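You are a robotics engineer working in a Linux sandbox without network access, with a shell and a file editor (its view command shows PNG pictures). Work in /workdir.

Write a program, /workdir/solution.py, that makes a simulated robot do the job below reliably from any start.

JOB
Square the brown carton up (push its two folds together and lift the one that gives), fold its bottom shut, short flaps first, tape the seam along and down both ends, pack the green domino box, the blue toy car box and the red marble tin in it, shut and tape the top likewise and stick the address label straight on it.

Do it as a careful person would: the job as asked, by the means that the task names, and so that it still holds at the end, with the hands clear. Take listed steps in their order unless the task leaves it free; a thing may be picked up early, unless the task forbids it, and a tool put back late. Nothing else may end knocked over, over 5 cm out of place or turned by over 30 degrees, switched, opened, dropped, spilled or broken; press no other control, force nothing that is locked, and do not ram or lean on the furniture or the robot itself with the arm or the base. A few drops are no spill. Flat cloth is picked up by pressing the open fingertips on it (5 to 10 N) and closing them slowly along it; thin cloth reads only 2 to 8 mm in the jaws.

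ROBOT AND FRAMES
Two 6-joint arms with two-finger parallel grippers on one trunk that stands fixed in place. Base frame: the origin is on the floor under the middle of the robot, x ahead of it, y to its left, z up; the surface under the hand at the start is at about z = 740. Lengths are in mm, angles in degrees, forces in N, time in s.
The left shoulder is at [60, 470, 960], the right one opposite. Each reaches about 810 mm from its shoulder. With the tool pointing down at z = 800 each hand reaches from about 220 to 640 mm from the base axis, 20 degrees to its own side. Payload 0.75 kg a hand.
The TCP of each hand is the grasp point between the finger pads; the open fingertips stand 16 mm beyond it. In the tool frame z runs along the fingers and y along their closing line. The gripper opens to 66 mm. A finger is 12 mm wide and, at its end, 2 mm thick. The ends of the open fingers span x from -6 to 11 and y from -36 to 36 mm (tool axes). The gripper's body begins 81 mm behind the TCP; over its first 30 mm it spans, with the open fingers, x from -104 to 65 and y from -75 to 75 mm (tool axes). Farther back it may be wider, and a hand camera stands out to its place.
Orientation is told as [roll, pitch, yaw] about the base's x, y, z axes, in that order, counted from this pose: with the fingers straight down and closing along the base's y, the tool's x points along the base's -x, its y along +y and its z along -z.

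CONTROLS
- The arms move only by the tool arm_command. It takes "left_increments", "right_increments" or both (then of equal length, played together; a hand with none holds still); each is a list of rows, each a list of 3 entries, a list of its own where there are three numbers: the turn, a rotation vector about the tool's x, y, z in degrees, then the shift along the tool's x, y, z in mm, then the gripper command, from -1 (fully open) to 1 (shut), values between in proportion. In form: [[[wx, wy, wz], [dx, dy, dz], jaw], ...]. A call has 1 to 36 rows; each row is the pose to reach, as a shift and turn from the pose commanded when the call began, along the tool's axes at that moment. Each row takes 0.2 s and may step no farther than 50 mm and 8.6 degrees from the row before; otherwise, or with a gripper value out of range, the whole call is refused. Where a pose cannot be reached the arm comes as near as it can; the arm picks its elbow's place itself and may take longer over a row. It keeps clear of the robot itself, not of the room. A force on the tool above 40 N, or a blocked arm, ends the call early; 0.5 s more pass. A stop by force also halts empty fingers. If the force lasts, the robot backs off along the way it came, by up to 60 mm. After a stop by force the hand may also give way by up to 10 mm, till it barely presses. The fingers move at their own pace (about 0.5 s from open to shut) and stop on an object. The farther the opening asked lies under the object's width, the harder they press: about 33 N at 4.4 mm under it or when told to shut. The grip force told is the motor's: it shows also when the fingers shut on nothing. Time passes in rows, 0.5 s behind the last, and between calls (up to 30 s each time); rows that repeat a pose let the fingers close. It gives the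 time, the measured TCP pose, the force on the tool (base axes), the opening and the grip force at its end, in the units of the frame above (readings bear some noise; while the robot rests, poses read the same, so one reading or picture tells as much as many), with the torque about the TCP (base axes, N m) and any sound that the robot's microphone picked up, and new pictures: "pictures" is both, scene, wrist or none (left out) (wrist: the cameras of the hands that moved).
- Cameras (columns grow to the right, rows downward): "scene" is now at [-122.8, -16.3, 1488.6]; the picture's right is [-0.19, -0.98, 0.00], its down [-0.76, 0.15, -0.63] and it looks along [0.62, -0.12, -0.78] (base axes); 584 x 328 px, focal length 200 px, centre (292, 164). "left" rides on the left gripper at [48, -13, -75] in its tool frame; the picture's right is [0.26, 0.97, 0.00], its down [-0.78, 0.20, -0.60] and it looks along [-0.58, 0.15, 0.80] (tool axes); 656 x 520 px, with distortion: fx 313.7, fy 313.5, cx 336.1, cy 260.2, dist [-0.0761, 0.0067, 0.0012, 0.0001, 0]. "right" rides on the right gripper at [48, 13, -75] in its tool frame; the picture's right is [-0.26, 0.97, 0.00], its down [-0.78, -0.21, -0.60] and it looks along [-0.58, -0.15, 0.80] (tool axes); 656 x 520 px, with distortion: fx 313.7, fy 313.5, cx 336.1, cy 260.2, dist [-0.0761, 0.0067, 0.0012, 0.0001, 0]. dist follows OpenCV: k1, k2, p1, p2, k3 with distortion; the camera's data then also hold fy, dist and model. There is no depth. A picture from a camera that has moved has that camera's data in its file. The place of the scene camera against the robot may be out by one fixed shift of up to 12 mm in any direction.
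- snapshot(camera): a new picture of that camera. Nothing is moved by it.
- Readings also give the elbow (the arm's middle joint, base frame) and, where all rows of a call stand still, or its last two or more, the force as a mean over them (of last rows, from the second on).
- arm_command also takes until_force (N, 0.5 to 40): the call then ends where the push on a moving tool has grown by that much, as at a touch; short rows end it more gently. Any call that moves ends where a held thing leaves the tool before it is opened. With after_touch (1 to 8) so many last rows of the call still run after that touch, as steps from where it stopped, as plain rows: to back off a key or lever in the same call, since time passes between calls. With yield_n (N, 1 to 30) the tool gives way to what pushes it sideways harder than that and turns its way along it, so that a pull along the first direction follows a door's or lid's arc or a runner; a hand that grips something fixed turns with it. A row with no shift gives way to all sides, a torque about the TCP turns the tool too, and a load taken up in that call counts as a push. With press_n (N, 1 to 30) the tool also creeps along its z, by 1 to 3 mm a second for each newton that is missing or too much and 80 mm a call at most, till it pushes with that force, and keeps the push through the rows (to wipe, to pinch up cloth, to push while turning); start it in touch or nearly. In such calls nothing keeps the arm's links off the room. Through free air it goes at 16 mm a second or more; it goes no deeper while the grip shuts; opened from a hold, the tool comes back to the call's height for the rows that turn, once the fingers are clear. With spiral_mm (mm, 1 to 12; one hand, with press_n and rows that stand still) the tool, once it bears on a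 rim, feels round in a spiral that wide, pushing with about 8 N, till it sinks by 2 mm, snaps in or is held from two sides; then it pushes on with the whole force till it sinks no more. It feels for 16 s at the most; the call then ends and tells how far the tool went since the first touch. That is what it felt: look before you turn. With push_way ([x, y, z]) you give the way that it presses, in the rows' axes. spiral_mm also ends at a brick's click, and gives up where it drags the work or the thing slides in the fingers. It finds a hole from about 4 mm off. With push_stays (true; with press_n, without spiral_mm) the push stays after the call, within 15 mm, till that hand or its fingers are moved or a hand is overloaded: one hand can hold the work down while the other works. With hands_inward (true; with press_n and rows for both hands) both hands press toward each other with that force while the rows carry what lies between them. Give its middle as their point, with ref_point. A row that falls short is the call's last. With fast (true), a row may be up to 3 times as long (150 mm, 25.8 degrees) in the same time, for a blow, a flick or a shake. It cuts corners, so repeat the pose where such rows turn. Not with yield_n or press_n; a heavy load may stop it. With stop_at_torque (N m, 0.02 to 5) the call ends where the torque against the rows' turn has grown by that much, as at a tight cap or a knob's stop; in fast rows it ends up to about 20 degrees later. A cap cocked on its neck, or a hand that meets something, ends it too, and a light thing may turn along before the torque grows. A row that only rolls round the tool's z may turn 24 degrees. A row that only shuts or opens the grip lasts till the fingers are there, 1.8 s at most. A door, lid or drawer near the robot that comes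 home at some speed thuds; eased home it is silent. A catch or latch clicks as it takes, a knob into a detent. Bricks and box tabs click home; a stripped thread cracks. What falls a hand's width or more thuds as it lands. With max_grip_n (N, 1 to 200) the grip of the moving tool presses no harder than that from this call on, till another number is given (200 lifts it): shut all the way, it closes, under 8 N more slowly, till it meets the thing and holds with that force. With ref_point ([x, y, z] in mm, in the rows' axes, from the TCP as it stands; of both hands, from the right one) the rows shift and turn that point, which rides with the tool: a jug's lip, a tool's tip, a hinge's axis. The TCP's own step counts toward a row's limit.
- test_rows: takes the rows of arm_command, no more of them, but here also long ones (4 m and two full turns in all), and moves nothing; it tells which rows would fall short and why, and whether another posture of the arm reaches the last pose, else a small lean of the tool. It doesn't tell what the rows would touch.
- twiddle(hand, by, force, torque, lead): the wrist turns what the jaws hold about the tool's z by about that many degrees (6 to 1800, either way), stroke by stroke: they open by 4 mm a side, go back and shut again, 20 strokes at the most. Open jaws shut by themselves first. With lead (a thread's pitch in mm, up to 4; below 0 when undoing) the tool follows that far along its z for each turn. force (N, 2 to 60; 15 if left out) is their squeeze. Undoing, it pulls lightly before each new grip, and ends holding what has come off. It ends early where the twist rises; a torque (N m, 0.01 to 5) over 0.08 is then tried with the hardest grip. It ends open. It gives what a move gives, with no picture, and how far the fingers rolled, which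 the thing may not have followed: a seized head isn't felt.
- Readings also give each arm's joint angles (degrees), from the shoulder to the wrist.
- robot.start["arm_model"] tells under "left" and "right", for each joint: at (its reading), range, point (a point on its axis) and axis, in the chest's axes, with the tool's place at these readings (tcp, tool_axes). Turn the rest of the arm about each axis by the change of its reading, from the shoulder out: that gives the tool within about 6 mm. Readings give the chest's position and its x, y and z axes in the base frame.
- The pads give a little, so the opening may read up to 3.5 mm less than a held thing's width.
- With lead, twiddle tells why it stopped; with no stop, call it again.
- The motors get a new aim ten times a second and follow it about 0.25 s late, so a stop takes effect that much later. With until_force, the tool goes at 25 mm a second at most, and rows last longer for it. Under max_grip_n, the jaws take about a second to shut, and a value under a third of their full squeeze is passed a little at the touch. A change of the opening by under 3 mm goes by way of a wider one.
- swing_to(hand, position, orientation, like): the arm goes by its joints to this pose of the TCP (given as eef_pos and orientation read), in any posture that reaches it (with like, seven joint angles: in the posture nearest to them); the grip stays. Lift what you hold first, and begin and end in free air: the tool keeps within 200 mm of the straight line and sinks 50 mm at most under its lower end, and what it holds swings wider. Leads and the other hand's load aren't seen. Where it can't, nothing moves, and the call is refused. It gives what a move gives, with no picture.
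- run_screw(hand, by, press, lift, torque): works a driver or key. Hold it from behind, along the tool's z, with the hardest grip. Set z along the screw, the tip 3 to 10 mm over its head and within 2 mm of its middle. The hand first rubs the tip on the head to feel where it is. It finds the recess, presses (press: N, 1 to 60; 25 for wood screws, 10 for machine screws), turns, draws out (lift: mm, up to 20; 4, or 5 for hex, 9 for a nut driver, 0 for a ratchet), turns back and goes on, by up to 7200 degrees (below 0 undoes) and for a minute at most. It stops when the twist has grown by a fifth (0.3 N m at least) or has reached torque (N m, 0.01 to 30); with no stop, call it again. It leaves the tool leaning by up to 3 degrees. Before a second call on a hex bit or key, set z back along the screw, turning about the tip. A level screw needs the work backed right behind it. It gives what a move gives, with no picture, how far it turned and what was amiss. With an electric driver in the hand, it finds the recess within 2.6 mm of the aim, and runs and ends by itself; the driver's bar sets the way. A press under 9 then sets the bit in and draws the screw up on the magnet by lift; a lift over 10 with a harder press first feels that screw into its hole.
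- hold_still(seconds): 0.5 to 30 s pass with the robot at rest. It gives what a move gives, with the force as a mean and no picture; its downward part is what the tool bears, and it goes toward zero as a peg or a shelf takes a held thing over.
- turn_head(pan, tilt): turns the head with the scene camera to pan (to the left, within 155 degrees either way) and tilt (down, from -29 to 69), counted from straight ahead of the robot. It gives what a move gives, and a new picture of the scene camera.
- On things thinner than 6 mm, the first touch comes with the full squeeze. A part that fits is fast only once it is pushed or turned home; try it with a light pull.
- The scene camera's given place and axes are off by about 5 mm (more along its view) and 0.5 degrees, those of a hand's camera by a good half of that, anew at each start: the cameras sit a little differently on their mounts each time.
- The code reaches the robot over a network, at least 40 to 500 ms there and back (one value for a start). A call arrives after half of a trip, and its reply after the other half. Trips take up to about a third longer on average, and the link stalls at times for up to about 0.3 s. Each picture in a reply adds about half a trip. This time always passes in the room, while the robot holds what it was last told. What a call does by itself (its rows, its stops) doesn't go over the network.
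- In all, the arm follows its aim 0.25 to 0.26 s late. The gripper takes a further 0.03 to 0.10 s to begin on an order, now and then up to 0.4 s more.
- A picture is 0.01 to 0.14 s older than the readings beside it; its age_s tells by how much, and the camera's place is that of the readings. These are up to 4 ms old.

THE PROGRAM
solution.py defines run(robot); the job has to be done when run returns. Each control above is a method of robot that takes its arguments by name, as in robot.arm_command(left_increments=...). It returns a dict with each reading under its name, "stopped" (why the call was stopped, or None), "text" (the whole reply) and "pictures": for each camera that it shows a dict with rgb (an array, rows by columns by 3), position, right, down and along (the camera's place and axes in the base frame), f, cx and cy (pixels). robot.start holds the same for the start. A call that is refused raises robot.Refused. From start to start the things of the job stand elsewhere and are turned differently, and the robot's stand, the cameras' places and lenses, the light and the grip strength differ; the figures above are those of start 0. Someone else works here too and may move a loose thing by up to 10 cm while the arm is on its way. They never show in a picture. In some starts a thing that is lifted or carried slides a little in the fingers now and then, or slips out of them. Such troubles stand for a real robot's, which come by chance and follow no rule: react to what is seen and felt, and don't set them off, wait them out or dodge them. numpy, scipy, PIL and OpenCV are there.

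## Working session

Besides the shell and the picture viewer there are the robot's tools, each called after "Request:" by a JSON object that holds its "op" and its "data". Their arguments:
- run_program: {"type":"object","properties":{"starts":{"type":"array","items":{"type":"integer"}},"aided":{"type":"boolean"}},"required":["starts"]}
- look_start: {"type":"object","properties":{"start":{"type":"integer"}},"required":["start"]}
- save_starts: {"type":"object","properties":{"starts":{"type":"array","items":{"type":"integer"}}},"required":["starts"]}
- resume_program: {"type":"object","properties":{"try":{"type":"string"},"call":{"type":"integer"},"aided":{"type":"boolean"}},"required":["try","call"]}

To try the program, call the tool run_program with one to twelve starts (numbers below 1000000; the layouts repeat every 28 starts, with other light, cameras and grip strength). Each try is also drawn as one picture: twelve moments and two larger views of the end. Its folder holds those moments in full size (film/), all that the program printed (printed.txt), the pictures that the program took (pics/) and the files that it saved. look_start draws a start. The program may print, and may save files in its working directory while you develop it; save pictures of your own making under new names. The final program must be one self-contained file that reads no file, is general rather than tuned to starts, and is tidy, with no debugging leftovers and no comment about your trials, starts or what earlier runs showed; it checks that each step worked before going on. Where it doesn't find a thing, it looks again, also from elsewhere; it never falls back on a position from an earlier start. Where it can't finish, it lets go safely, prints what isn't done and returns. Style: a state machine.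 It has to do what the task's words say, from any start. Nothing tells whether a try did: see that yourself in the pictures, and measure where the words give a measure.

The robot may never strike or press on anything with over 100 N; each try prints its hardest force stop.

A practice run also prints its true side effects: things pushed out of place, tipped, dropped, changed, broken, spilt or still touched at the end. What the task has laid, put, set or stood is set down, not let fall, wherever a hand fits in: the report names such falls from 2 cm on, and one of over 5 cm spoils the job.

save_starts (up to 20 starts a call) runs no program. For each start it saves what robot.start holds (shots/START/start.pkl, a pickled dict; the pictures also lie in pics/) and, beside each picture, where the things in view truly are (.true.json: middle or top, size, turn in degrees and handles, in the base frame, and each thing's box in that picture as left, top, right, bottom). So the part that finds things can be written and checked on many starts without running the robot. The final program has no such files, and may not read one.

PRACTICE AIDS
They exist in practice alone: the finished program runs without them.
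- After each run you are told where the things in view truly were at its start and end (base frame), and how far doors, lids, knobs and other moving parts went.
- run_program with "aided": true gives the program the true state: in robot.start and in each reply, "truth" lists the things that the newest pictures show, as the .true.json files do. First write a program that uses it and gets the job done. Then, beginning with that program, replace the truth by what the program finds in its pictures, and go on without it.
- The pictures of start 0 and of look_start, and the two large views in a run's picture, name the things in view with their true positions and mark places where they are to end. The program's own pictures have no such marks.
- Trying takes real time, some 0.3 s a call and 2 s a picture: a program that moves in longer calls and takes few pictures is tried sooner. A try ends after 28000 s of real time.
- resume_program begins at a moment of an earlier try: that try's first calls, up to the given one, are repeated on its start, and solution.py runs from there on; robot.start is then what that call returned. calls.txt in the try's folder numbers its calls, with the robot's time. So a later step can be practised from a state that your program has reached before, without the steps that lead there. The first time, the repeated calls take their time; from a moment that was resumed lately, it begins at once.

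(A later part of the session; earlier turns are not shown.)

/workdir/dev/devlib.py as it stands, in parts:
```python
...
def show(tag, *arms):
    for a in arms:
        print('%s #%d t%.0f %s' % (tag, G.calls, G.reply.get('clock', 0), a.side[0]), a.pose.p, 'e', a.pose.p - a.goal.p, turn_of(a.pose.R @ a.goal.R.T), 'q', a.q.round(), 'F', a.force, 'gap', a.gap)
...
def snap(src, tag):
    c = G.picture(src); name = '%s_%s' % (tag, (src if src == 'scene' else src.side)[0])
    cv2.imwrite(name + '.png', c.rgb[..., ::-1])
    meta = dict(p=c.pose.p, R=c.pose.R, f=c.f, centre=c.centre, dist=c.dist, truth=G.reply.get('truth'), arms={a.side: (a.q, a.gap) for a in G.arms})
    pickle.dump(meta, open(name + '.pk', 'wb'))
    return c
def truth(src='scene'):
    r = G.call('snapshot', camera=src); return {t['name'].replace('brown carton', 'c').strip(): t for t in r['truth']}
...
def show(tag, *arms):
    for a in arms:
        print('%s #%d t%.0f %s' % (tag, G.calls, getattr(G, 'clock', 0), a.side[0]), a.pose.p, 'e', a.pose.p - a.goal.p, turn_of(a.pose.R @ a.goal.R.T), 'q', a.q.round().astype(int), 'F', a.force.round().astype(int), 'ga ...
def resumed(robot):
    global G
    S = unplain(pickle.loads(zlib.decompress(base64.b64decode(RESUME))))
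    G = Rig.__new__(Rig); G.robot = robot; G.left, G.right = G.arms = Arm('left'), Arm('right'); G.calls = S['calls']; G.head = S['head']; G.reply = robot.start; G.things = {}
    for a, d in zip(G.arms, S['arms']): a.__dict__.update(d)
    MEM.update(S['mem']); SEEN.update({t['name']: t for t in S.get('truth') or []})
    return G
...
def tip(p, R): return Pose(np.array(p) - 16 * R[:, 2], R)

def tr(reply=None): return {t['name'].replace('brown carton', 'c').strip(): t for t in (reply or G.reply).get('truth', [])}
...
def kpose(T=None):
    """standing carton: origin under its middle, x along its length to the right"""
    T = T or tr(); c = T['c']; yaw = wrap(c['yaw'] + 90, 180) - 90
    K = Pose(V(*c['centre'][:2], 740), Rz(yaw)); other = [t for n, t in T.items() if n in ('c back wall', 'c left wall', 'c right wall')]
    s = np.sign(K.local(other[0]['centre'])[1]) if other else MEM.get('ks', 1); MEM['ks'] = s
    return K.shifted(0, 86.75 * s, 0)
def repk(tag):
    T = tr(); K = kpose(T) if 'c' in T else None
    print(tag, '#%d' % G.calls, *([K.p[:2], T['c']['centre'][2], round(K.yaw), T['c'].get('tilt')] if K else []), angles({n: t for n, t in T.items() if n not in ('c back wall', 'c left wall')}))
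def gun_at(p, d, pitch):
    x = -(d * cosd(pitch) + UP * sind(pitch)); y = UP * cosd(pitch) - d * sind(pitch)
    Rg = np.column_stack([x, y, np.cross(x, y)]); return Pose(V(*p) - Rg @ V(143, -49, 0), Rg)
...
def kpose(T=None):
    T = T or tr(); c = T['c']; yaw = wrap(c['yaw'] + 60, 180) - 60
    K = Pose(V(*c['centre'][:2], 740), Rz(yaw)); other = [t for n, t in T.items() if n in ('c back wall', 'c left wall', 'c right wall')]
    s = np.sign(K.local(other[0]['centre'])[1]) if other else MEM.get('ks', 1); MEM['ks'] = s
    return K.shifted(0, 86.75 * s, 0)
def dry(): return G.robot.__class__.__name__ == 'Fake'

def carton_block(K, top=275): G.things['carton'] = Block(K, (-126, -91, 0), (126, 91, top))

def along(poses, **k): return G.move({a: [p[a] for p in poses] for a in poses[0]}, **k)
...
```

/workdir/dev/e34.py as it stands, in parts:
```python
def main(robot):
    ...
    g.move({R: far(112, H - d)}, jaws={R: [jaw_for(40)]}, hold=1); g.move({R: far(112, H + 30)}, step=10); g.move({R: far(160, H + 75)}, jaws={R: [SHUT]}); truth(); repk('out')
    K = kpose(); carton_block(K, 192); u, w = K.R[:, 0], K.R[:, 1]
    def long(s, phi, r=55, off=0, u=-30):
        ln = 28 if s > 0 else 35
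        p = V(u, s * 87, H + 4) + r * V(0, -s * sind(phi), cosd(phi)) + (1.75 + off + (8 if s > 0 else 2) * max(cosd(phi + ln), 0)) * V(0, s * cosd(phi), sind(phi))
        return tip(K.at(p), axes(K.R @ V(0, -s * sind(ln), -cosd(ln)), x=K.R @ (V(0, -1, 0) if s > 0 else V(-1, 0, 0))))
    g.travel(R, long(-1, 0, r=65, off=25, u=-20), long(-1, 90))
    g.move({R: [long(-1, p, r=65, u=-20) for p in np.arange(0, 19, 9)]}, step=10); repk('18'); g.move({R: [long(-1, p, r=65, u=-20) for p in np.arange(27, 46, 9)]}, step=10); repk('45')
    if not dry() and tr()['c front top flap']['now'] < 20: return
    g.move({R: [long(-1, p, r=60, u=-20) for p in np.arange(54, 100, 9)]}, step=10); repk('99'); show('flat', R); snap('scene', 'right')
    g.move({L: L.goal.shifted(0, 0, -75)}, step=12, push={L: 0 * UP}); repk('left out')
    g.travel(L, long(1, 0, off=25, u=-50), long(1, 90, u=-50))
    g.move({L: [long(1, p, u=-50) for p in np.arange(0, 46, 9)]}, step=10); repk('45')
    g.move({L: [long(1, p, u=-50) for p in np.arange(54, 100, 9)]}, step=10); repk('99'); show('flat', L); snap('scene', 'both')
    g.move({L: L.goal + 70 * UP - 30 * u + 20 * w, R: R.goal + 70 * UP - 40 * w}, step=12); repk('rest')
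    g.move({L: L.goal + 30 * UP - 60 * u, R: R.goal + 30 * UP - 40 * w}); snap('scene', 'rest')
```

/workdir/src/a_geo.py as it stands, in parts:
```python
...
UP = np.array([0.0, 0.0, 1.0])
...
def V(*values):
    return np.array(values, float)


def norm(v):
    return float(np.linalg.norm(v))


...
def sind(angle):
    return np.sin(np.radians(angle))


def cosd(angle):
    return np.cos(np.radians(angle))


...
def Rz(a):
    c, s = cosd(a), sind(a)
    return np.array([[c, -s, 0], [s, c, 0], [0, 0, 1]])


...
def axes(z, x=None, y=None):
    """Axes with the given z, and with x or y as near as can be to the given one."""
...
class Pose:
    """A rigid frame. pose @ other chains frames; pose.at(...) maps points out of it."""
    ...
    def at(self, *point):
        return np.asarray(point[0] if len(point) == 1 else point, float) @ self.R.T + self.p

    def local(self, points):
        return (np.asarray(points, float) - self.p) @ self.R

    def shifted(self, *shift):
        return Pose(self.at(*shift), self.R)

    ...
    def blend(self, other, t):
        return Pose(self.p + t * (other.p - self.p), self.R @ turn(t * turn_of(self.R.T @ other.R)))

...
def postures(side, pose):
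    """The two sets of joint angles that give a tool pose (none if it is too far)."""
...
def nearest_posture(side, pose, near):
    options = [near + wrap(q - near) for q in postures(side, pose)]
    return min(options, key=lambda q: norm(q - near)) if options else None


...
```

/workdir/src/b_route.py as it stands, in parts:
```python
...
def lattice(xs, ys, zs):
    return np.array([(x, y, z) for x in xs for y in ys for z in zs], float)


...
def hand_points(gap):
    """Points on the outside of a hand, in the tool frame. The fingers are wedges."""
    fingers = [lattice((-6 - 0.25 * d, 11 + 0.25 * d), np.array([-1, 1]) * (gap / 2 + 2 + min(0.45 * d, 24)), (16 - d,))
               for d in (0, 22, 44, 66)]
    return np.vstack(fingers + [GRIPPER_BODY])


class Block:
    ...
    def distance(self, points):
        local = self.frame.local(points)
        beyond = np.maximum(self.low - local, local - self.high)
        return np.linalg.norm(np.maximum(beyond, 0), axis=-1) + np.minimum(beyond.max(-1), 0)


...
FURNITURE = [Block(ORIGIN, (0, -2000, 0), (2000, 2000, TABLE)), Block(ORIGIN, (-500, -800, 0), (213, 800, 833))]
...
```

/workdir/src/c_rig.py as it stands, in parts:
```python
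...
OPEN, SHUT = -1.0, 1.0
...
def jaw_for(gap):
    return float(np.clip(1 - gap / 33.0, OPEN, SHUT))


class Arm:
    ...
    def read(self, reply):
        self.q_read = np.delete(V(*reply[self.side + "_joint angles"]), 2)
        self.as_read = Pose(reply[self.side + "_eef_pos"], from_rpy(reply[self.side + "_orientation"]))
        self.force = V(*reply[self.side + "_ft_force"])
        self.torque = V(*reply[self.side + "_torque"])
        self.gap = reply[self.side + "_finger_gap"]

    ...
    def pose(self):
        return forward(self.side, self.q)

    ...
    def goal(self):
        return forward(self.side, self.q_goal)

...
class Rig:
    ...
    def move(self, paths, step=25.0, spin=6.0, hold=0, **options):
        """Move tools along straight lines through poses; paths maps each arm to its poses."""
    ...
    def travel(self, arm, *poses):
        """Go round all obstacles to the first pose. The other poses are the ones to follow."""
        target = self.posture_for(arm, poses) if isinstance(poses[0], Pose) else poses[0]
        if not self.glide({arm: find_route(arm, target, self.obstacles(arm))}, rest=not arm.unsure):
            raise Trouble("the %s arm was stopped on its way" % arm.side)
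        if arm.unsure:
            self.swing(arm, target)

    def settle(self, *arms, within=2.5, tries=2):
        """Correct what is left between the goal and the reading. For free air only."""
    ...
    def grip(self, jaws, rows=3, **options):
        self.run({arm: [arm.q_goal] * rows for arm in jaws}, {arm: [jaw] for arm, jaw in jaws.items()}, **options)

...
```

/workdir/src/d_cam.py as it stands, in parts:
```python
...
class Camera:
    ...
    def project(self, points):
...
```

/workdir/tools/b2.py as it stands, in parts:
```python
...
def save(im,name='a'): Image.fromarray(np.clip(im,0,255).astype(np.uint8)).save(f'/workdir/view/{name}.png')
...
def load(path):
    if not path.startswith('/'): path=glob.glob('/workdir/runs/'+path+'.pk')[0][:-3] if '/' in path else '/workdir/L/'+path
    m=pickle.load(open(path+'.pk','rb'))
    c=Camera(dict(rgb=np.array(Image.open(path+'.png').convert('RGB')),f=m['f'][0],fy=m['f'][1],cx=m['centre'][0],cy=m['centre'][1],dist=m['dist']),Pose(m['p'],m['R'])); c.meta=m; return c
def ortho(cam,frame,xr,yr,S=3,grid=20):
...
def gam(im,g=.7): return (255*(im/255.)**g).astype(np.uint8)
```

View /workdir/view/m.png

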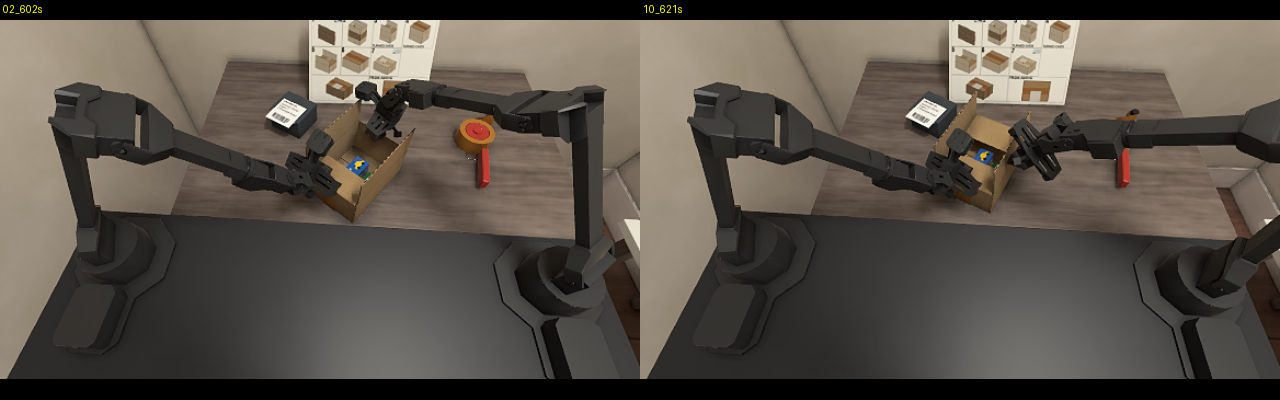

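```bash
cd /workdir; for f in e22 e28 e29; do echo "#### $f"; cat dev/$f.py; done
```

```text
#### e22
def main(robot):
    g = resumed(robot); L, R = g.arms; H = 187
    truth(); K = kpose(); u, w = K.R[:, 0], K.R[:, 1]
    g.move({L: L.goal + 70 * UP - 50 * u + 10 * w, R: R.goal + 70 * UP - 40 * w}, step=12); repk('rest')
    g.move({L: L.goal + 20 * UP - 60 * u, R: R.goal + 30 * UP - 40 * w}); carton_block(K, 255)
    GUN = Pose((521, -446, 769), Rz(-10))
    P = tip(GUN.at(-26, -17, -24), axes(GUN.R @ V(sind(30), 0, -cosd(30)), x=GUN.R[:, 0]))
    g.travel(R, P + V(-20, 0, 90), P); g.grip({R: jaw_for(44)}); g.move({R: P}, step=10); g.settle(R); show('at', R)
    g.grip({R: SHUT}); MEM['gun'] = R.pose.inv() @ GUN; R.load = MEM['gun'].at(GUN_POINTS)
    g.move({R: P + V(0, 0, 40)}, step=5); g.move({R: P + V(0, 0, 150)}); truth(); repg('lift', R)
    K = kpose(); u, w = K.R[:, 0], K.R[:, 1]; repk('now'); MEM['K'] = K
    hold = lambda z, lean=50: tip(K.at(-75, 0, H + z), axes(K.R @ V(sind(lean), 0, -cosd(lean)), x=-u))
    g.grip({L: OPEN}); g.travel(L, hold(85, 25), hold(0)); g.settle(L); show('over', L); snap(L, 'over')
    g.move({L: [hold(40, 35), hold(4)]}, step=8); repk('down'); show('down', L)
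    for f in (8, 16, 24):
        g.run({L: [L.q_goal] * 3}, push={L: -f * UP}); repk('push %d' % f); show('push', L)
    carton_block(K, 195)
    tool = lambda uu, z, a: gun_at(K.at(uu, 0, z), -u, a) @ MEM['gun'].inv()
    g.travel(R, tool(165, H - 60, 88), tool(135, H + 11, 70), tool(0, H + 11, 60)); g.settle(R); repg('before', R); show('before', R); snap('scene', 'before'); snap(L, 'before')
#### e28
def main(robot):
    g = resumed(robot); L, R = g.arms; H = 187 + 1.75; E = 123.75; r = 11.5
    truth(); K = kpose(); u, w = K.R[:, 0], K.R[:, 1]; MEM['K'] = K
    tool = lambda uu, z, a: gun_at(K.at(uu, 0, z), -u, a) @ MEM['gun'].inv()
    def roller(): return K.local((R.pose @ MEM['gun']).at(143, -49, 0))
    def st(tag):
        t = tr().get('red tape gun'); Gp = R.pose @ MEM['gun']
        print(tag, '#%d' % g.calls, 'K', roller(), 'F', R.force @ K.R, R.gap, *([Gp.local(t['centre']), Gp.local(t['handles'][0])] if t else []))
    def go(tag, uu, z, a, fu, fz, **k):
        ok = g.move({R: tool(uu, z, a)}, push={R: fu * u + fz * UP}, **{**dict(step=6, spin=4), **k}); st(tag)
        if not ok: raise Trouble(tag)
    F = 7; D = 7
    go('ready', E + 35, H - 58, 135, 0, 0, step=25, spin=6)
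    go('touch', E + r, H - 58, 135, 0, 0)
    go('press', E + r, H - 58, 135, -F, 0, hold=2); uf = roller()[0]
    go('up', uf, H - 45, 135, -F, D)
    go('up', uf, H - 5, 135, -F, D)
    z = H + r + 2
    for k in range(4):
        go('over', uf - 3, z, 135, -F + 2, D)
        if dry() or roller()[2] > H + r - 4: break
        z += 5
    go('edge', E - 14, H + r + 1, 120, -D, -F + 3)
    go('top', 80, H + r, 100, -D, -F); zt = roller()[2]
    go('top', 15, zt, 95, -D, -F); truth()
    g.run({L: [L.q_goal] * 2}, push={L: 0 * UP}); g.move({L: L.goal + 25 * UP}, jaws={L: [SHUT]})
    d = K.R @ V(-cosd(50), sind(50), 0)
    side = lambda z: tip(K.at(-30, 66, H + z), axes(-d * sind(45) - UP * cosd(45), x=d))
    g.move({L: [side(25), side(2)]}); g.run({L: [L.q_goal] * 3}, push={L: -22 * UP}); repk('side')
    go('top', -50, zt, 85, -D, -F)
    go('top', -E + 10, zt, 60, -D, -F)
    x = -E - r - 2
    for k in range(4):
        go('over', x, zt - 3, 40, -D, -F + 2)
        if dry() or roller()[0] < -E - r + 4: break
        x -= 5
    go('edge', -E - r - 1, H - 14, 22, F - 3, -D)
    go('down', -E - r, H - 30, 20, F, -D); un = roller()[0]
    go('down', un, H - 70, 20, F, -D); snap('scene', 'down')
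    for a in (35, 45, 52, 60): go('pitch %d' % a, un, H - 70, a, 5, -3, spin=3)
    go('away', -E - 50, H - 70, 40, 0, 0); snap('scene', 'away'); st('away')
    g.move({R: tool(-E - 70, H + 60, 40)})
    g.run({L: [L.q_goal] * 2}, push={L: 0 * UP}); g.move({L: L.goal + 60 * UP + 60 * w}); repk('free')
    carton_block(K, 195)
    GUN = Pose((521, -446, 769), Rz(-10)); P = GUN @ MEM['gun'].inv()
    g.travel(R, P + V(0, 0, 90), P); g.move({R: P + 10 * UP}); g.move({R: P}, step=4); g.grip({R: jaw_for(44)}); R.load = np.zeros((0, 3)); g.move({R: P + V(-20, 0, 90)}); g.grip({R: OPEN})
    g.travel(R, best_look(R, K.at(E + 130, -60, H + 110), K.at(E, 0, H - 10))); snap(R, 'far'); print(tr().get('red tape gun'))
    g.travel(R, best_look(R, K.at(-E - 110, -50, H + 130), K.at(-E, 0, H - 10), 850)); snap(R, 'near'); snap('scene', 'end')
#### e29
def main(robot):
    g = resumed(robot); L, R = g.arms; H = 187 + 1.75; E = 123.75; r = 11.5
    K = MEM['K']; u, w = K.R[:, 0], K.R[:, 1]
    tool = lambda uu, z, a: gun_at(K.at(uu, 0, z), -u, a) @ MEM['gun'].inv()
    def roller(): return K.local((R.pose @ MEM['gun']).at(143, -49, 0))
    def st(tag): print(tag, '#%d' % g.calls, 'K', roller(), 'F', R.force @ K.R, R.gap)
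    def go(tag, uu, z, a, fu, fz, **k):
        ok = g.move({R: tool(uu, z, a)}, push={R: fu * u + fz * UP}, **{**dict(step=6, spin=4), **k}); st(tag)
        if not ok: raise Trouble(tag)
    un = -E - r
    go('down', un, H - 58, 20, 6, 2)
    for a in (32, 40, 46, 52, 58, 64): go('pitch %d' % a, un, H - 58, a, 6, 3, spin=3)
    snap('scene', 'tilt')
    for d in (10, 20, 30, 45, 60, 75, 90, 105, 120): go('away %d' % d, un - d, H - 58 + 0.3 * d, 50, 0, 3)
    snap('scene', 'away')
```

```bash
cd /workdir; cat > dev/e35.py <<'E'
def main(robot):
    g = resumed(robot); L, R = g.arms
    truth(); K = kpose(); u, w = K.R[:, 0], K.R[:, 1]; repk('start'); H = 99; carton_block(K, 192)
    lean = 15
    def far(uu, z): return tip(K.at(uu, 20, z), axes(K.R @ V(0, sind(lean), -cosd(lean)), x=-w))
    def farc(phi, r=50, off=0):
        thick = np.interp(phi, (0, 24, 90), (18, 4, 2)) + off
        return far(122 - r * sind(phi) + 33 + thick * cosd(phi), H + r * cosd(phi) + 2 * sind(phi))
    def near(phi, off=0, ww=65):
        r = np.interp(phi, (30, 90), (52, 44)); ln = 52
        p = V(-122, ww, H) + r * V(sind(phi), 0, cosd(phi)) + (1.75 + off + 9 * abs(cosd(phi + ln))) * V(-cosd(phi), 0, sind(phi))
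        return tip(K.at(p), axes(K.R @ V(sind(ln), 0, -cosd(ln)), x=-u))
    g.grip({L: OPEN, R: OPEN})
    g.travel(L, near(0, 22), near(97)); g.travel(R, farc(0, off=20), farc(126)); g.settle(L, R)
    along([{L: near(p), R: farc(p)} for p in np.arange(0, 91, 9)], step=10); repk('90')
    along([{L: near(104), R: farc(p)} for p in np.arange(99, 127, 9)], step=10, push={L: -5 * UP}); repk('126'); show('down', L, R)
    gap = 13; d = 30
    g.move({R: far(124.5 - gap / 2, H - d)}, jaws={R: [jaw_for(gap)]}, step=4, hold=2); repk('pinch'); print('   ', R.gap); snap('scene', 'pinch')
    g.move({R: far(112, H - d)}, jaws={R: [jaw_for(40)]}, hold=1); g.move({R: far(112, H + 30)}, step=10); g.move({R: far(160, H + 75)}, jaws={R: [SHUT]}); truth(); repk('out')
    g.grip({L: jaw_for(48)})
    K = kpose(); carton_block(K, 192); u, w = K.R[:, 0], K.R[:, 1]
    def long(s, phi, r=55, off=0, u=-30):
        ln = 28 if s > 0 else 35
        p = V(u, s * 87, H + 4) + r * V(0, -s * sind(phi), cosd(phi)) + (1.75 + off + (8 if s > 0 else 2) * max(cosd(phi + ln), 0)) * V(0, s * cosd(phi), sind(phi))
        return tip(K.at(p), axes(K.R @ V(0, -s * sind(ln), -cosd(ln)), x=K.R @ (V(0, -1, 0) if s > 0 else V(-1, 0, 0))))
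    uu = -60
    g.travel(R, long(-1, 0, r=60, off=25, u=uu), long(-1, 90, u=uu))
    g.move({R: [long(-1, p, r=60, u=uu) for p in np.arange(0, 19, 9)]}, step=10); repk('18'); g.move({R: [long(-1, p, r=60, u=uu) for p in np.arange(27, 46, 9)]}, step=10); repk('45')
    if not dry() and tr()['c front top flap']['now'] < 15: return
    g.move({R: [long(-1, p, r=np.interp(p, (45, 90), (60, 50)), u=uu) for p in np.arange(54, 91, 9)]}, step=10); g.move({R: R.goal}, push={R: -18 * UP}, hold=3); repk('90'); show('flat', R); snap('scene', 'right')
    g.grip({L: OPEN}); g.move({L: L.goal.shifted(0, 0, -85)}, step=12, push={L: 0 * UP}); repk('left out'); g.grip({L: SHUT})
    g.travel(L, long(1, 0, r=60, off=25, u=uu), long(1, 90, u=uu))
    g.move({L: [long(1, p, r=60, u=uu) for p in np.arange(0, 46, 9)]}, step=10); repk('45')
    g.move({L: [long(1, p, r=np.interp(p, (45, 90), (60, 50)), u=uu) for p in np.arange(54, 100, 9)]}, step=10); repk('99'); show('flat', L); snap('scene', 'both')
    g.move({L: L.goal + 70 * UP - 30 * u + 20 * w, R: R.goal + 70 * UP - 40 * w}, step=12, push={R: 0 * UP}); repk('rest')
    g.move({L: L.goal + 30 * UP - 60 * u, R: R.goal + 30 * UP - 40 * w}); snap('scene', 'rest')
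E
tools/mk e35.py 053 269 && tools/dry
```

```text
053_start7
built 20:47:38

dry {'left': {'slack': 29, 'q5': 19}, 'right': {'slack': 30, 'q5': 12}} calls 298
```

Request:
{"op": "resume_program", "data": {"try": "053_start7", "call": 269, "aided": true}}

```text
start 7: the program ran to its end; ended at 642 s after 31 calls; force stops 0; side effects: red marble tin was let fall 5 cm into its place; picture: runs/056_start7/film.png
truly, at the start (base frame, mm): brown carton middle [426.0, -65.0, 742.0], turned -90.0 degrees; green domino box middle [370.0, 183.0, 758.0], turned 28.0 degrees; brown carton inside top [381.0, -65.0, 828.0], turned -90.0 degrees; blue toy car box middle [471.0, 357.0, 760.0], turned -71.0 degrees; red marble tin middle [294.0, -446.0, 766.0], turned -81.0 degrees; address label middle [579.0, 170.0, 815.0], turned -119.0 degrees; brown carton front bottom flap middle [332.0, -65.0, 742.0], turned to 0.0 degrees (shut 90.0, open 0.0); brown carton left bottom flap middle [336.0, -29.0, 749.0], turned to 0.0 degrees (shut 90.0, open 0.0); brown carton back bottom flap middle [332.0, -234.0, 752.0], turned to 0.0 degrees (shut 90.0, open 0.0); brown carton left wall middle [426.0, -30.0, 749.0], turned to 2.0 degrees (shut 90.0, open 0.0); brown carton back wall middle [425.0, -235.0, 752.0], turned to 178.0 degrees (shut 90.0, open 0.0); brown carton front top flap middle [520.0, -65.0, 742.0], turned to 0.0 degrees (shut 90.0, open 0.0); brown carton left top flap middle [516.0, -30.0, 749.0], turned to 0.0 degrees (shut 90.0, open 0.0); brown carton back top flap middle [519.0, -235.0, 752.0], turned to 0.0 degrees (shut 90.0, open 0.0); label feeder middle [607.0, 154.0, 777.0], turned -119.0 degrees; red tape gun middle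 [521.0, -446.0, 769.0], turned -10.0 degrees
truly, at the end (base frame, mm): brown carton middle [326.0, -124.0, 792.0], turned 144.0 degrees; address label middle [579.0, 170.0, 815.0], turned -119.0 degrees; brown carton front top flap middle [346.0, -96.0, 869.0], turned to 52.8 degrees (shut 90.0, open 0.0); brown carton right top flap middle [315.0, -10.0, 840.0], turned to 88.7 degrees (shut 90.0, open 0.0); brown carton back top flap middle [416.0, -9.0, 876.0], turned to 39.4 degrees (shut 90.0, open 0.0); brown carton right wall middle [280.0, 17.0, 792.0], turned to 91.5 degrees (shut 90.0, open 0.0); brown carton left top flap middle [443.0, -101.0, 836.0], turned to 94.6 degrees (shut 90.0, open 0.0); brown carton back wall middle [432.0, 13.0, 792.0], turned to 88.5 degrees (shut 90.0, open 0.0); brown carton back bottom flap middle [406.0, -21.0, 742.0], turned to 90.0 degrees (shut 90.0, open 0.0); brown carton left bottom flap middle [443.0, -101.0, 745.0], turned to 89.7 degrees (shut 90.0, open 0.0); label feeder middle [607.0, 154.0, 777.0], turned -119.0 degrees
truly, parts that move: brown carton front bottom flap turns from 90 (shut) to 0 (open) degrees: 0 at the start, 0 to 0 on the way, 0 at the end; brown carton left bottom flap turns from 90 (shut) to 0 (open) degrees: 0 at the start, 0 to 89.8 on the way, 89.7 at the end; brown carton back bottom flap turns from 90 (shut) to 0 (open) degrees: 0 at the start, 0 to 90.1 on the way, 90 at the end; brown carton left wall turns from 90 (shut) to 0 (open) degrees: 2 at the start, 2 to 91.5 on the way, 91.5 at the end; brown carton back wall turns from 90 (shut) to 0 (open) degrees: 178 at the start, 88.5 to 178 on the way, 88.5 at the end; brown carton front top flap turns from 90 (shut) to 0 (open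) degrees: 0 at the start, -0.3 to 90.5 on the way, 52.8 at the end; brown carton left top flap turns from 90 (shut) to 0 (open) degrees: 0 at the start, 0 to 163.8 on the way, 94.6 at the end; brown carton back top flap turns from 90 (shut) to 0 (open) degrees: 0 at the start, 0 to 77.5 on the way, 39.4 at the end
```

```bash
cd /workdir; tools/last
```

```text
20:49:13
/workdir/runs/056_start7
start #270 [382.  -56.8] 792.0 -36 90 lb=90 rw=92
90 #274 [382.  -56.8] 792.0 -36 90 bb=90 lb=90 lt=90 rt=80 rw=92
126 #275 [382.  -56.8] 792.0 -36 90 bb=90 lb=90 lt=123 rt=101 rw=92
down #275 t592 l [349.4  47.1 849. ] e [ 1.6 -1.3  1.1] [-0.7  0.1  0.5] q [  64   25  117 -114   24  135] F [0 1 7] gap 66.1
down #275 t592 r [ 483.8 -110.2  831. ] e [0.8 0.4 4.3] [ 0.2 -0.2 -0.1] q [ 39  39  77   5  49 -18] F [-1  0  7] gap 65.9
  #276 stopped in row 4 (right hand): the held thing left the tool; the commanded pose is now the measured one
pinch #278 [378.  -55.8] 792.0 -36 90 bb=90 lb=90 lt=162 rt=100 rw=92
    13.2
out #283 [378.  -55.8] 792.0 -36 90 bb=90 lb=90 lt=95 rt=99 rw=92
18 #286 [378.2 -53.7] 792.0 -37 90 bb=90 ft=13 lb=90 lt=95 rt=98 rw=92
45 #287 [378.2 -53.7] 793.0 -37 90 bb=90 ft=44 lb=90 lt=95 rt=98 rw=92
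90 #289 [378.2 -53.7] 792.0 -37 90 bb=90 ft=90 lb=90 lt=95 rt=98 rw=92
flat #289 t618 r [303.8 -56.4 858.5] e [1.5 1.5 0.6] [ 0.8 -0.1  0. ] q [ 61  17 116 -20  11 115] F [ 5  8 18] gap 0.1
left out #292 [378.2 -53.7] 792.0 -37 90 bb=90 ft=90 lb=90 lt=95 rt=90 rw=92
45 #295 [378.2 -53.7] 792.0 -37 90 bb=90 bt=35 ft=90 lb=90 lt=95 rt=90 rw=92
99 #296 [378.2 -53.7] 792.0 -37 90 bb=90 bt=77 ft=90 lb=90 lt=95 rt=90 rw=92
flat #296 t637 l [354.7   7.  873.2] e [-1.1 -8.8 22.2] [-3.  -0.5  0.1] q [47 39 73 33 64 87] F [ 0 -4  9] gap 0.0
rest #298 [377.  -53.8] 792.0 -36 90 bb=90 bt=39 ft=53 lb=90 lt=95 rt=89 rw=92
```

```bash
cd /workdir; cat tools/b2.py; sed -n 1,60p tools/study.py; ls view | head -80
```

```text
import glob as _g
for _f in sorted(_g.glob('/workdir/src/[a-y]_*.py')): exec(compile(open(_f).read(),_f,'exec'))
exec(open('/workdir/dev/devlib.py').read())
import json, glob, os, sys, time
from PIL import Image
_b=open('/workdir/tools/base.py').read(); exec(_b[_b.index("COL={"):])
def save(im,name='a'): Image.fromarray(np.clip(im,0,255).astype(np.uint8)).save(f'/workdir/view/{name}.png')
def start(s): return pickle.load(open(f'/workdir/shots/{s}/start.pkl','rb'))
def truth0(s):
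    T={}
    for c in ['left','right','scene']:
        for t in json.load(open(f'/workdir/shots/{s}/pics/000_{c}.true.json'))['things']: T[t['name']]=t
    return T
def load(path):
    if not path.startswith('/'): path=glob.glob('/workdir/runs/'+path+'.pk')[0][:-3] if '/' in path else '/workdir/L/'+path
    m=pickle.load(open(path+'.pk','rb'))
    c=Camera(dict(rgb=np.array(Image.open(path+'.png').convert('RGB')),f=m['f'][0],fy=m['f'][1],cx=m['centre'][0],cy=m['centre'][1],dist=m['dist']),Pose(m['p'],m['R'])); c.meta=m; return c
def ortho(cam,frame,xr,yr,S=3,grid=20):
    xs=np.arange(xr[0],xr[1],1/S); ys=np.arange(yr[1],yr[0],-1/S); X,Y=np.meshgrid(xs,ys)
    uv=cam.project(frame.at(np.stack([X,Y,0*X],-1))).astype(np.float32)
    im=cv2.remap(cam.rgb,uv[...,0],uv[...,1],cv2.INTER_CUBIC)
    if grid:
        o=im.copy()
        for x in range(int(np.ceil(xr[0]/grid))*grid,xr[1],grid): cv2.line(o,(int((x-xr[0])*S),0),(int((x-xr[0])*S),9999),(0,255,255)); cv2.putText(im,str(x),(int((x-xr[0])*S)+2,10),0,.35,(255,255,0))
        for y in range(int(np.ceil(yr[0]/grid))*grid,yr[1],grid): cv2.line(o,(0,int((yr[1]-y)*S)),(9999,int((yr[1]-y)*S)),(0,255,255)); cv2.putText(im,str(y),(0,int((yr[1]-y)*S)-2),0,.35,(255,255,0))
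        im=cv2.addWeighted(im,.75,o,.25,0)
    return im
def seg(im,cam,a,b,col=(0,255,255),S=1):
    P=np.linspace(a,b,12); P=P[cam.pose.local(P)[:,2]>20]
    if len(P)>1: cv2.polylines(im,[np.round(((cam.project(P)+.5)*S-.5)*16).astype(np.int32)],False,col,1,cv2.LINE_AA,4)
def gam(im,g=.7): return (255*(im/255.)**g).astype(np.uint8)
exec(open('/workdir/tools/b2.py').read())
BODY = np.array([(x, y, z) for x in (-18, 18) for y in (-78, 78) for z in (-75, -112)] + [(x, y, z) for x in (35, 62) for y in (-34, 34) for z in (-75, -110)] + [(x, y, z) for x in (-115, -58) for y in (-21, 21) for z in (-88, -155)] + [(x, y, -200) for x in (-28, 28) for y in (-28, 28)])
def margins(side, poses, rolls=(0,)):
    best=(-99,)
    for roll in rolls:
      ps=[P@Pose((0,0,0),Rz(roll)) for P in poses]
      dense=[a.blend(b,t) for a,b in zip(ps,ps[1:]) for t in (0,.33,.66)]+ps[-1:]
      B=np.array([P.at(BODY) for P in dense]).reshape(-1,3); st=np.hypot(np.maximum(B[:,0]-213,0),np.maximum(B[:,2]-833,0)).min()
      for q in postures(side,dense[0]):
        qs=[q]
        for P in dense[1:]:
            q=nearest_posture(side,P,q)
            if q is None: break
            qs.append(q)
        if q is None: continue
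        sl=min(map(slack,qs)); s5=min(abs(q[4]) for q in qs); c=(min(sl,s5-5,st-5),sl,s5,st)
        best=max(best,c)
    return best
GRIP=tip(V(-26,-17,-24),axes(V(sind(30),0,-cosd(30)),x=V(1,0,0)))
def flaphand(inner,tilt,roll,H):
    z=V(-cosd(tilt),0,-sind(tilt)); R0=axes(z,x=UP); Rt=R0@Rz(roll)
    return tip(inner+V(0,0,H)-34*Rt[:,1]*np.sign(R0[1,1]),Rt)
sg=1 if flaphand(V(0,0,0),0,60,0).p[2]>0 else -1
def stages(K):
    out={}
    for nm,H in (('b',183),('t',97)):
        f=[flaphand(V(*p),t,sg*r,H) for p,t,r in (((150,-30,55),28,0),((84,-30,-4),28,0),((84,-30,-4),28,75),((134,-30,10),42,90),((134,-30,-50),42,90))]
        out['flapR'+nm]=margins('right',[K@p for p in f],(0,180)); out['flapL'+nm]=margins('left',[K@Pose((0,0,0),Rz(180))@p for p in f],(0,180))
        d=-K.R[:,0]
        out['tape'+nm]=margins('right',[gun_at(K.at(u,0,H+z),d,a)@GRIP for u,z,a in ((150,-50,90),(135,15,85),(40,15,75),(-135,15,35),(-135,-50,33),(-135,-50,45))])
        out['hold'+nm]=margins('left',[tip(K.at(-70,0,H+z),axes(K.R@V(sind(30),0,-cosd(30)),x=K.R[:,0])) for z in (90,0)],(0,180))
        out['side'+nm]=max(margins('left',[tip(K.at(-20,62,H+z),axes(K.R@V(sind(45)*cosd(a),-sind(45)*sind(a),-cosd(45)),x=-UP)) for z in (30,0)],(0,180)) for a in (35,50))
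    return out
if __name__=='__main__':
  for psi in (-70,-60,-50,-40,-25,0):
    res=[]
    for x in (370,395,420,445):
        for y in (-160,-130,-100,-70,-40):
            o=stages(Pose((x,y,740),Rz(psi)))
            if psi>-30: o={k:v for k,v in o.items() if 'flap' not in k}
            res.append((min(v[0] for v in o.values()),x,y,o))
    res.sort(key=lambda r:-r[0])
    for m,x,y,o in res[:2]: print(psi,x,y,' '.join('%s:%s'%(k,'/'.join('%d'%a for a in v[1:])) for k,v in o.items()))
a.png
b.png
m.png
```

```bash
cd /workdir; ls runs/004_start7 | head -50; ls runs/*/ | grep -i gun | head; ls shots | wc -l; cat > /tmp/g.py <<'E'
exec(open('/workdir/tools/b2.py').read())
GUN=Pose((521,-446,769),Rz(-10))
best=[]
for f in glob.glob('/workdir/runs/*_start7/*_r.pk'):
    c=load(f[:-3]); uv=c.project(GUN.at(np.array([[-150,0,0],[160,-50,0],[40,60,0]])))
    if (uv>0).all() and (uv[:,0]<656).all() and (uv[:,1]<520).all(): best.append((round(norm(c.pose.p-GUN.p)),f,GUN.local(c.pose.p).round()))
print(sorted(best,key=lambda b:b[0])[:8])
E
python3 /tmp/g.py
```

```text
cal.pkl
calls.txt
film
film.png
pics
printed.txt
solution.py
gun0_r.pk
gun0_r.png
gun1_r.pk
gun1_r.png
gun2_r.pk
gun2_r.png
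gun5_r.pk
gun5_r.png
gun6_r.pk
gun6_r.png
28
[(203, '/workdir/runs/006_start7/gun6_r.pk', array([ -18., -171.,  109.])), (203, '/workdir/runs/030_start7/g3_r.pk', array([ -99., -120.,  130.])), (238, '/workdir/runs/006_start7/gun0_r.pk', array([ 60.,  -1., 230.])), (266, '/workdir/runs/011_start7/c0_r.pk', array([-235.,   17.,  124.])), (651, '/workdir/runs/047_start7/near_r.pk', array([-450.,  390.,  263.])), (665, '/workdir/runs/048_start7/near_r.pk', array([-452.,  391.,  292.]))]
```

```bash
cd /workdir; cat > /tmp/g.py <<'E'
exec(open('/workdir/tools/b2.py').read())
GUN=Pose((521,-446,769),Rz(-10))
c=load('/workdir/runs/006_start7/gun0_r')
a=ortho(c,GUN+V(0,0,0),(-170,190),(-90,90),S=3)
save(gam(a),'a')
E
python3 /tmp/g.py
```

```text
(no output)
```

View /workdir/view/a.png

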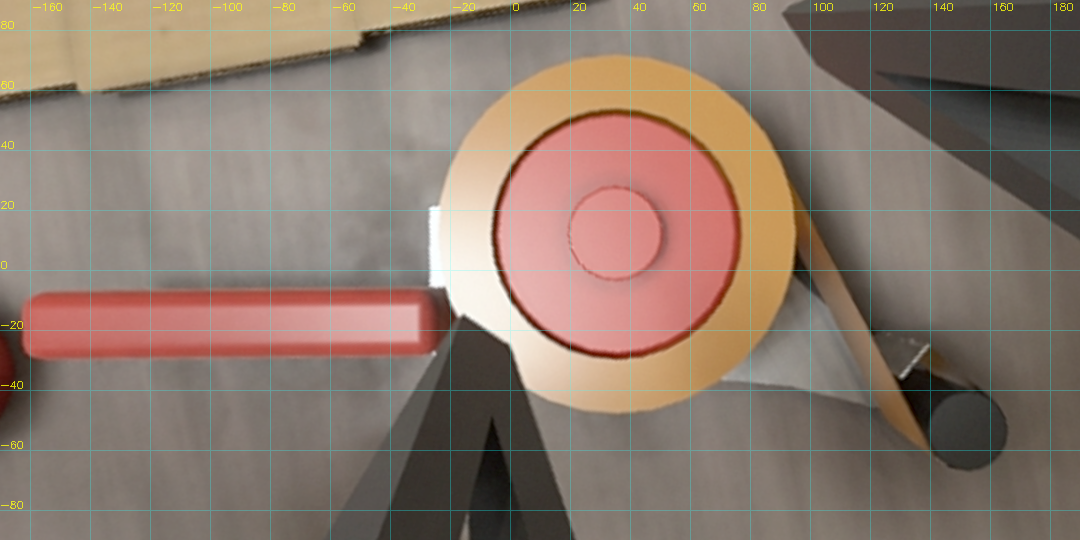

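```bash
cd /workdir; cat > /tmp/s.py <<'E'
exec(open('/workdir/tools/b2.py').read())
GRIP=tip(V(-26,-17,-24),axes(V(sind(30),0,-cosd(30)),x=V(1,0,0)))
GP=np.vstack([lattice(np.linspace(-150,-20,5),(-28,-6),(-25,0)),lattice(np.linspace(70,125,4),(-43,),(-28,-24)),lattice((143,),(-60,-25),(-28,28)),np.array([(38.5+53*cosd(a),10+53*sind(a),z) for a in range(0,360,22) for z in (-28,28)])])
def tape(K,H,pn,pf=135):
    E=123.75;r=11.5;u=K.R[:,0]
    way=[(E+35,H-60,pf),(E+r,H-60,pf),(E+r,H+r,pf),(E-14,H+r,120),(80,H+r,100),(15,H+r,95),(-50,H+r,85),(-E+10,H+r,60),(-E-r,H+r,40),(-E-r,H-14,pn),(-E-r,H-66,pn),(-E-r,H-66,52)]
    gs=[gun_at(K.at(a,0,z),-u,p) for a,z,p in way]
    gs=[a.blend(b,t) for a,b in zip(gs,gs[1:]) for t in (0,.33,.66)]+gs[-1:]
    pts=np.vstack([np.vstack([g.at(GP),(g@GRIP).at(hand_points(22))]) for g in gs])
    st=FURNITURE[1].distance(pts).min(); tb=pts[:,2].min()-740
    best=(-99,0)
    for q in postures('right',gs[0]@GRIP):
        qs=[q]
        for g in gs[1:]:
            q=nearest_posture('right',g@GRIP,q)
            if q is None: break
            qs.append(q)
        if q is None: continue
        best=max(best,(min(map(slack,qs)),min(abs(q[4]) for q in qs)))
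    return best[0],best[1],st,tb
for psi in (-25,-35,-45,-55):
  for x in (380,400,420,440):
    print(psi,x,' | '.join('%4d: '%y+' '.join('%3d'%v for v in tape(Pose((x,y,740),Rz(psi)),105,28)) for y in (-110,-80,-50,-20)))
print('bottom')
for psi in (-35,-45):
  for x in (380,400,420):
    print(psi,x,' | '.join('%4d: '%y+' '.join('%3d'%v for v in tape(Pose((x,y,740),Rz(psi)),189,28)) for y in (-110,-80,-50,-20)))
E
python3 /tmp/s.py
```

```text
-25 380 -110:   1   2  -5  24 |  -80:   0   4  -5  24 |  -50:  -3   7  -5  24 |  -20: -99   0  -5  24
-25 400 -110: -99   0  -4  24 |  -80: -99   0  -4  24 |  -50: -99   0  -4  24 |  -20: -99   0  -4  24
-25 420 -110: -99   0  -1  24 |  -80: -99   0  -1  24 |  -50: -99   0  -1  24 |  -20: -99   0  -1  24
-25 440 -110: -99   0  -1  24 |  -80: -99   0  -1  24 |  -50: -99   0  -1  24 |  -20: -99   0  -1  24
-35 380 -110:  18   4  -5  24 |  -80:  18   6  -5  24 |  -50:  17   6  -5  24 |  -20:  16   8  -5  24
-35 400 -110:  14   5  -1  24 |  -80:  14   6  -1  24 |  -50:  13   8  -1  24 |  -20:  12   9  -1  24
-35 420 -110:   9   7  -1  24 |  -80:   8   6  -1  24 |  -50:   7   8  -1  24 |  -20:   6  10  -1  24
-35 440 -110:   1   7  -1  24 |  -80:   0   8  -1  24 |  -50:   0   9  -1  24 |  -20:  -4  11  -1  24
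-45 380 -110:  21   4  -1  24 |  -80:  16   5  -1  24 |  -50:   9   6  -1  24 |  -20:   0   6  -1  24
-45 400 -110:  22   6  -1  24 |  -80:  16   5  -1  24 |  -50:  10   7  -1  24 |  -20:   0   7  -1  24
-45 420 -110:  22   5  -1  24 |  -80:  16   6  -1  24 |  -50:  10   7  -1  24 |  -20:   0   9  -1  24
-45 440 -110:  19   6  -1  24 |  -80:  16   7  -1  24 |  -50:  10   8  -1  24 |  -20:   0  10  -1  24
-55 380 -110:   9   3  -1  24 |  -80:   0   3  -1  24 |  -50: -99   0  -1  24 |  -20: -99   0  -1  24
-55 400 -110:   9   4  -1  24 |  -80:   0   4  -1  24 |  -50: -99   0  -1  24 |  -20: -99   0  -1  24
-55 420 -110:   9   4  -1  24 |  -80:   0   5  -1  24 |  -50: -99   0  -1  24 |  -20: -99   0  -1  24
-55 440 -110:   9   5  -1  24 |  -80:  -1   6  -1  24 |  -50: -99   0  -1  24 |  -20: -99   0  -1  24
bottom
-35 380 -110:  26  21  40 108 |  -80:  26  21  40 108 |  -50:  25  22  40 108 |  -20:  24  23  40 108
-35 400 -110:  21  21  57 108 |  -80:  21  21  57 108 |  -50:  20  23  57 108 |  -20:  19  24  57 108
-35 420 -110:  15  21  76 108 |  -80:  15  22  76 108 |  -50:  14  23  76 108 |  -20:  12  25  76 108
-45 380 -110:  30  20  51 108 |  -80:  24  21  51 108 |  -50:  17  21  51 108 |  -20: -99   0  51 108
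-45 400 -110:  30  21  69 108 |  -80:  25  21  69 108 |  -50:  17  22  69 108 |  -20:  -2  23  69 108
-45 420 -110:  31  21  82 108 |  -80:  25  22  82 108 |  -50:  18  23  82 108 |  -20:   0  24  82 108
```

```bash
cd /workdir; for f in e30 e31 e32; do echo "#### $f"; cat dev/$f.py; done
```

```text
#### e30
def main(robot):
    g = resumed(robot); L, R = g.arms
    g.move({R: R.goal + 60 * UP}); 
    K = Pose((368.2, -65.2, 740), Rz(-33)); carton_block(K, 195)
    B = K.shifted(0, 0, 137)
    K2 = Pose((378, -55, 740), Rz(-35)); mid = Pose(K2.p + 215 * UP, Rz(-22))
    def hand(s, B, out, tilt):
        Rt = B.R @ Ry(15 * (s < 0)) @ axes(V(0, -s * cosd(tilt), -sind(tilt)), x=UP)
        return tip(B.at(0, s * (88.5 + out + 6 * sind(abs(tilt))), 0), Rt)
    two = lambda B, out, tilt: {L: hand(1, B, out, tilt), R: hand(-1, B, out, tilt)}
    end = Pose(K2.p + 52 * UP, K2.R @ Ry(180))
    turn_ = [two(Pose(mid.p, mid.R @ Ry(-a)), 0, 0) for a in range(0, 181, 10)]
    path = [two(B, 30, 38), two(B, 0, 38)] + turn_ + [two(end, 0, -36)]
    g.grip({L: jaw_for(44), R: jaw_for(44)})
    for a in (R, L): g.travel(a, *[p[a] for p in path])
    g.settle(L, R); show('beside', L, R)
    g.move(path[1], step=6); w = K.R[:, 1]
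    g.run({L: [L.q_goal] * 3, R: [R.q_goal] * 3}, push={L: -8 * w, R: 8 * w}); repk('squeezed'); show('', L, R)
    along([two(B + 30 * UP, 0, 30)], step=6); along(turn_[:1]); repk('up'); along(turn_[1:10]); snap('scene', 'half'); print(tr()['c']); along(turn_[10:]); print(tr()['c']); show('turned', L, R)
    along([two(end + 15 * UP, 0, -36)]); along([two(end - 3 * UP, 0, -36)], step=5); print(tr()['c']); show('down', L, R)
    g.run({L: [L.q_goal] * 2, R: [R.q_goal] * 2}, push={L: 0 * w, R: 0 * w}); along([two(end + 8 * UP, 12, -36), two(end + 70 * UP, 35, -36)], step=10); truth(); repk('free'); snap('scene', 'free'); print(tr()['c'])
#### e31
def main(robot):
    g = resumed(robot); L, R = g.arms
    T = truth(); K = kpose(); MEM['K'] = K; u, w = K.R[:, 0], K.R[:, 1]; carton_block(K, 195)
    g.move({L: L.goal + 110 * UP, R: R.goal + 110 * UP})
    def where(n):
        t = tr().get(n); print('   ', n, '#%d' % g.calls, *([K.local(t['centre']), round(wrap(t['yaw'] - K.yaw, 180)), t['tilt']] if t else []), end=' '); repk('')
    def pick(arm, name, size, lean, off=0, yaw=None):
        t = SEEN[name]; yaw = wrap(t['yaw'] + 35, 180) - 35 if yaw is None else yaw
        I = Pose(V(*t['centre'][:2], 740 + size[2]), Rz(yaw))
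        hold = tip(V(off, 0, -16), axes(V(-sind(lean), 0, -cosd(lean)), x=V(-1, 0, 0)))
        P = I @ hold
        g.grip({arm: OPEN}); g.travel(arm, P + 70 * UP, P); g.settle(arm); f0 = arm.force; g.move({arm: P}, step=12); g.settle(arm); g.grip({arm: SHUT}); print(name, arm.gap)
        hold = I.inv() @ arm.pose
        arm.load = hold.local(lattice((-size[0] / 2, size[0] / 2), (-size[1] / 2, size[1] / 2), (0, -size[2])))
        g.move({arm: P + 70 * UP}, step=15, rest=True); show('lifted', arm); print('    before', f0)
        return hold
    def let_go(arm, width):
        g.grip({arm: jaw_for(min(width + 10, 66))}); arm.load = np.zeros((0, 3))
    g.glide({R: V(20, 0, 90, 0, 85, 20)})
    hold = pick(L, 'green domino box', (140, 50, 36), -15, off=18)
    at = lambda z, t=25, ww=-37: K @ Pose((-40, ww, z), Rx(-t)) @ hold
    g.travel(L, within_reach('left', at(260)), at(52)); g.settle(L); snap('scene', 'dom0'); g.move({L: [at(150), at(60)]}, step=15); where('green domino box'); g.move({L: at(50)}, step=4); where('green domino box'); show('down', L)
    let_go(L, 50); where('green domino box'); g.move({L: [L.goal.shifted(0, 0, -25), at(150), within_reach('left', at(230))]}, step=15); truth(); where('green domino box')
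    g.glide({L: V(20, 0, 90, 0, 85, 20)}); snap('scene', 'dom1')
    K = kpose(); hold = pick(R, 'red marble tin', (56, 56, 52), 22, yaw=-20)
    at = lambda z: K @ Pose((-80, 14, z), Rx(6)) @ hold
    g.travel(R, at(270), at(60)); g.settle(R); g.move({R: at(70)}, step=15); where('red marble tin'); g.move({R: at(60)}, step=4); where('red marble tin'); show('down', R)
    let_go(R, 56); g.move({R: at(240)}, step=15); truth(); where('red marble tin')
    g.glide({R: V(20, 0, 90, 0, 85, 20)}); snap('scene', 'tin1')
    K = kpose(); hold = pick(L, 'blue toy car box', (110, 45, 40), -22, off=5)
    at = lambda z, uu=15: K @ Pose((uu, 3, z)) @ hold
    g.travel(L, within_reach('left', at(260)), at(50)); g.settle(L); g.move({L: [at(150), at(58)]}, step=15); where('blue toy car box'); g.move({L: [at(51), at(51, -12)]}, step=4); g.move({L: at(46, -12)}, step=4); where('blue toy car box'); show('down', L)
    let_go(L, 45); g.move({L: [at(150, -12), within_reach('left', at(230, -12))]}, step=15); snap(L, 'car1')
    for n in ('green domino box', 'red marble tin', 'blue toy car box'): where(n)
    g.glide({L: V(20, 0, 90, 0, 85, 20)}); snap('scene', 'car1')
#### e32
def main(robot):
    g = resumed(robot); L, R = g.arms
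    K = Pose((382, -56.8, 740), Rz(-36)); MEM['K'] = K; u, w = K.R[:, 0], K.R[:, 1]; carton_block(K, 195)
    def where(n):
        t = tr().get(n); print('   ', n, '#%d' % g.calls, *([K.local(t['centre']), round(wrap(t['yaw'] - K.yaw, 180)), t['tilt']] if t else []), end=' '); repk('')
    def pick(arm, name, size, lean, off=0, yaw=None):
        hold = tip(V(off, 0, -16), axes(V(-sind(lean), 0, -cosd(lean)), x=V(-1, 0, 0)))
        def frame():
            t = SEEN[name]; return Pose(V(*t['centre'][:2], 740 + size[2]), Rz(wrap(t['yaw'] + 35, 180) - 35 if yaw is None else yaw))
        P = frame() @ hold
        g.grip({arm: OPEN}); g.travel(arm, P + 90 * UP, P)
        for k in range(4):
            truth(arm.side); print(name, SEEN[name]['centre'])
            I = frame(); P = I @ hold
            g.move({arm: P + 35 * UP}); g.settle(arm); truth(arm.side); print('  low', SEEN[name]['centre'])
            if norm(frame().p - I.p) < 4:
                ok = g.move({arm: P}, step=8, until_force=14); print('  down', ok, tr().get(name, {}).get('centre'))
                if ok:
                    g.settle(arm); g.grip({arm: SHUT}); print(name, arm.gap)
                    if arm.gap > 15: break
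            g.move({arm: P + 60 * UP}, jaws={arm: [OPEN]})
            if arm.unsure: g.swing(arm, arm.q_goal)
        hold = I.inv() @ arm.pose
        arm.load = hold.local(lattice((-size[0] / 2, size[0] / 2), (-size[1] / 2, size[1] / 2), (0, -size[2])))
        g.move({arm: P + 70 * UP}, step=15, rest=True); show('lifted', arm)
        return hold
    def let_go(arm, width):
        g.grip({arm: jaw_for(min(width + 10, 66))}); arm.load = np.zeros((0, 3))
    hold = pick(R, 'red marble tin', (56, 56, 52), 22, yaw=-20)
    at = lambda z: K @ Pose((-80, 14, z), Rx(6)) @ hold
    g.travel(R, at(270), at(60)); g.settle(R); g.move({R: at(70)}, step=15); where('red marble tin'); g.move({R: at(61)}, step=4); where('red marble tin'); show('down', R)
    let_go(R, 56); g.move({R: at(240)}, step=15); truth(); where('red marble tin')
    g.glide({R: V(20, 0, 90, 0, 85, 20)})
    K = kpose(); hold = pick(L, 'blue toy car box', (110, 45, 40), -20, off=10)
    at = lambda z, uu=18: K @ Pose((uu, 5, z)) @ hold
    g.travel(L, within_reach('left', at(260)), at(50)); g.settle(L); g.move({L: [at(150), at(58)]}, step=15); where('blue toy car box'); g.move({L: [at(54), at(54, -10)]}, step=4); where('blue toy car box'); g.move({L: at(48, -10)}, step=4); where('blue toy car box'); show('down', L)
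    let_go(L, 45); g.move({L: [at(150, -10), within_reach('left', at(230, -10))]}, step=15); snap(L, 'car1')
    K = kpose()
    for n in ('green domino box', 'red marble tin', 'blue toy car box'): where(n)
    g.glide({L: V(20, 0, 90, 0, 85, 20)}); snap('scene', 'car1')
```

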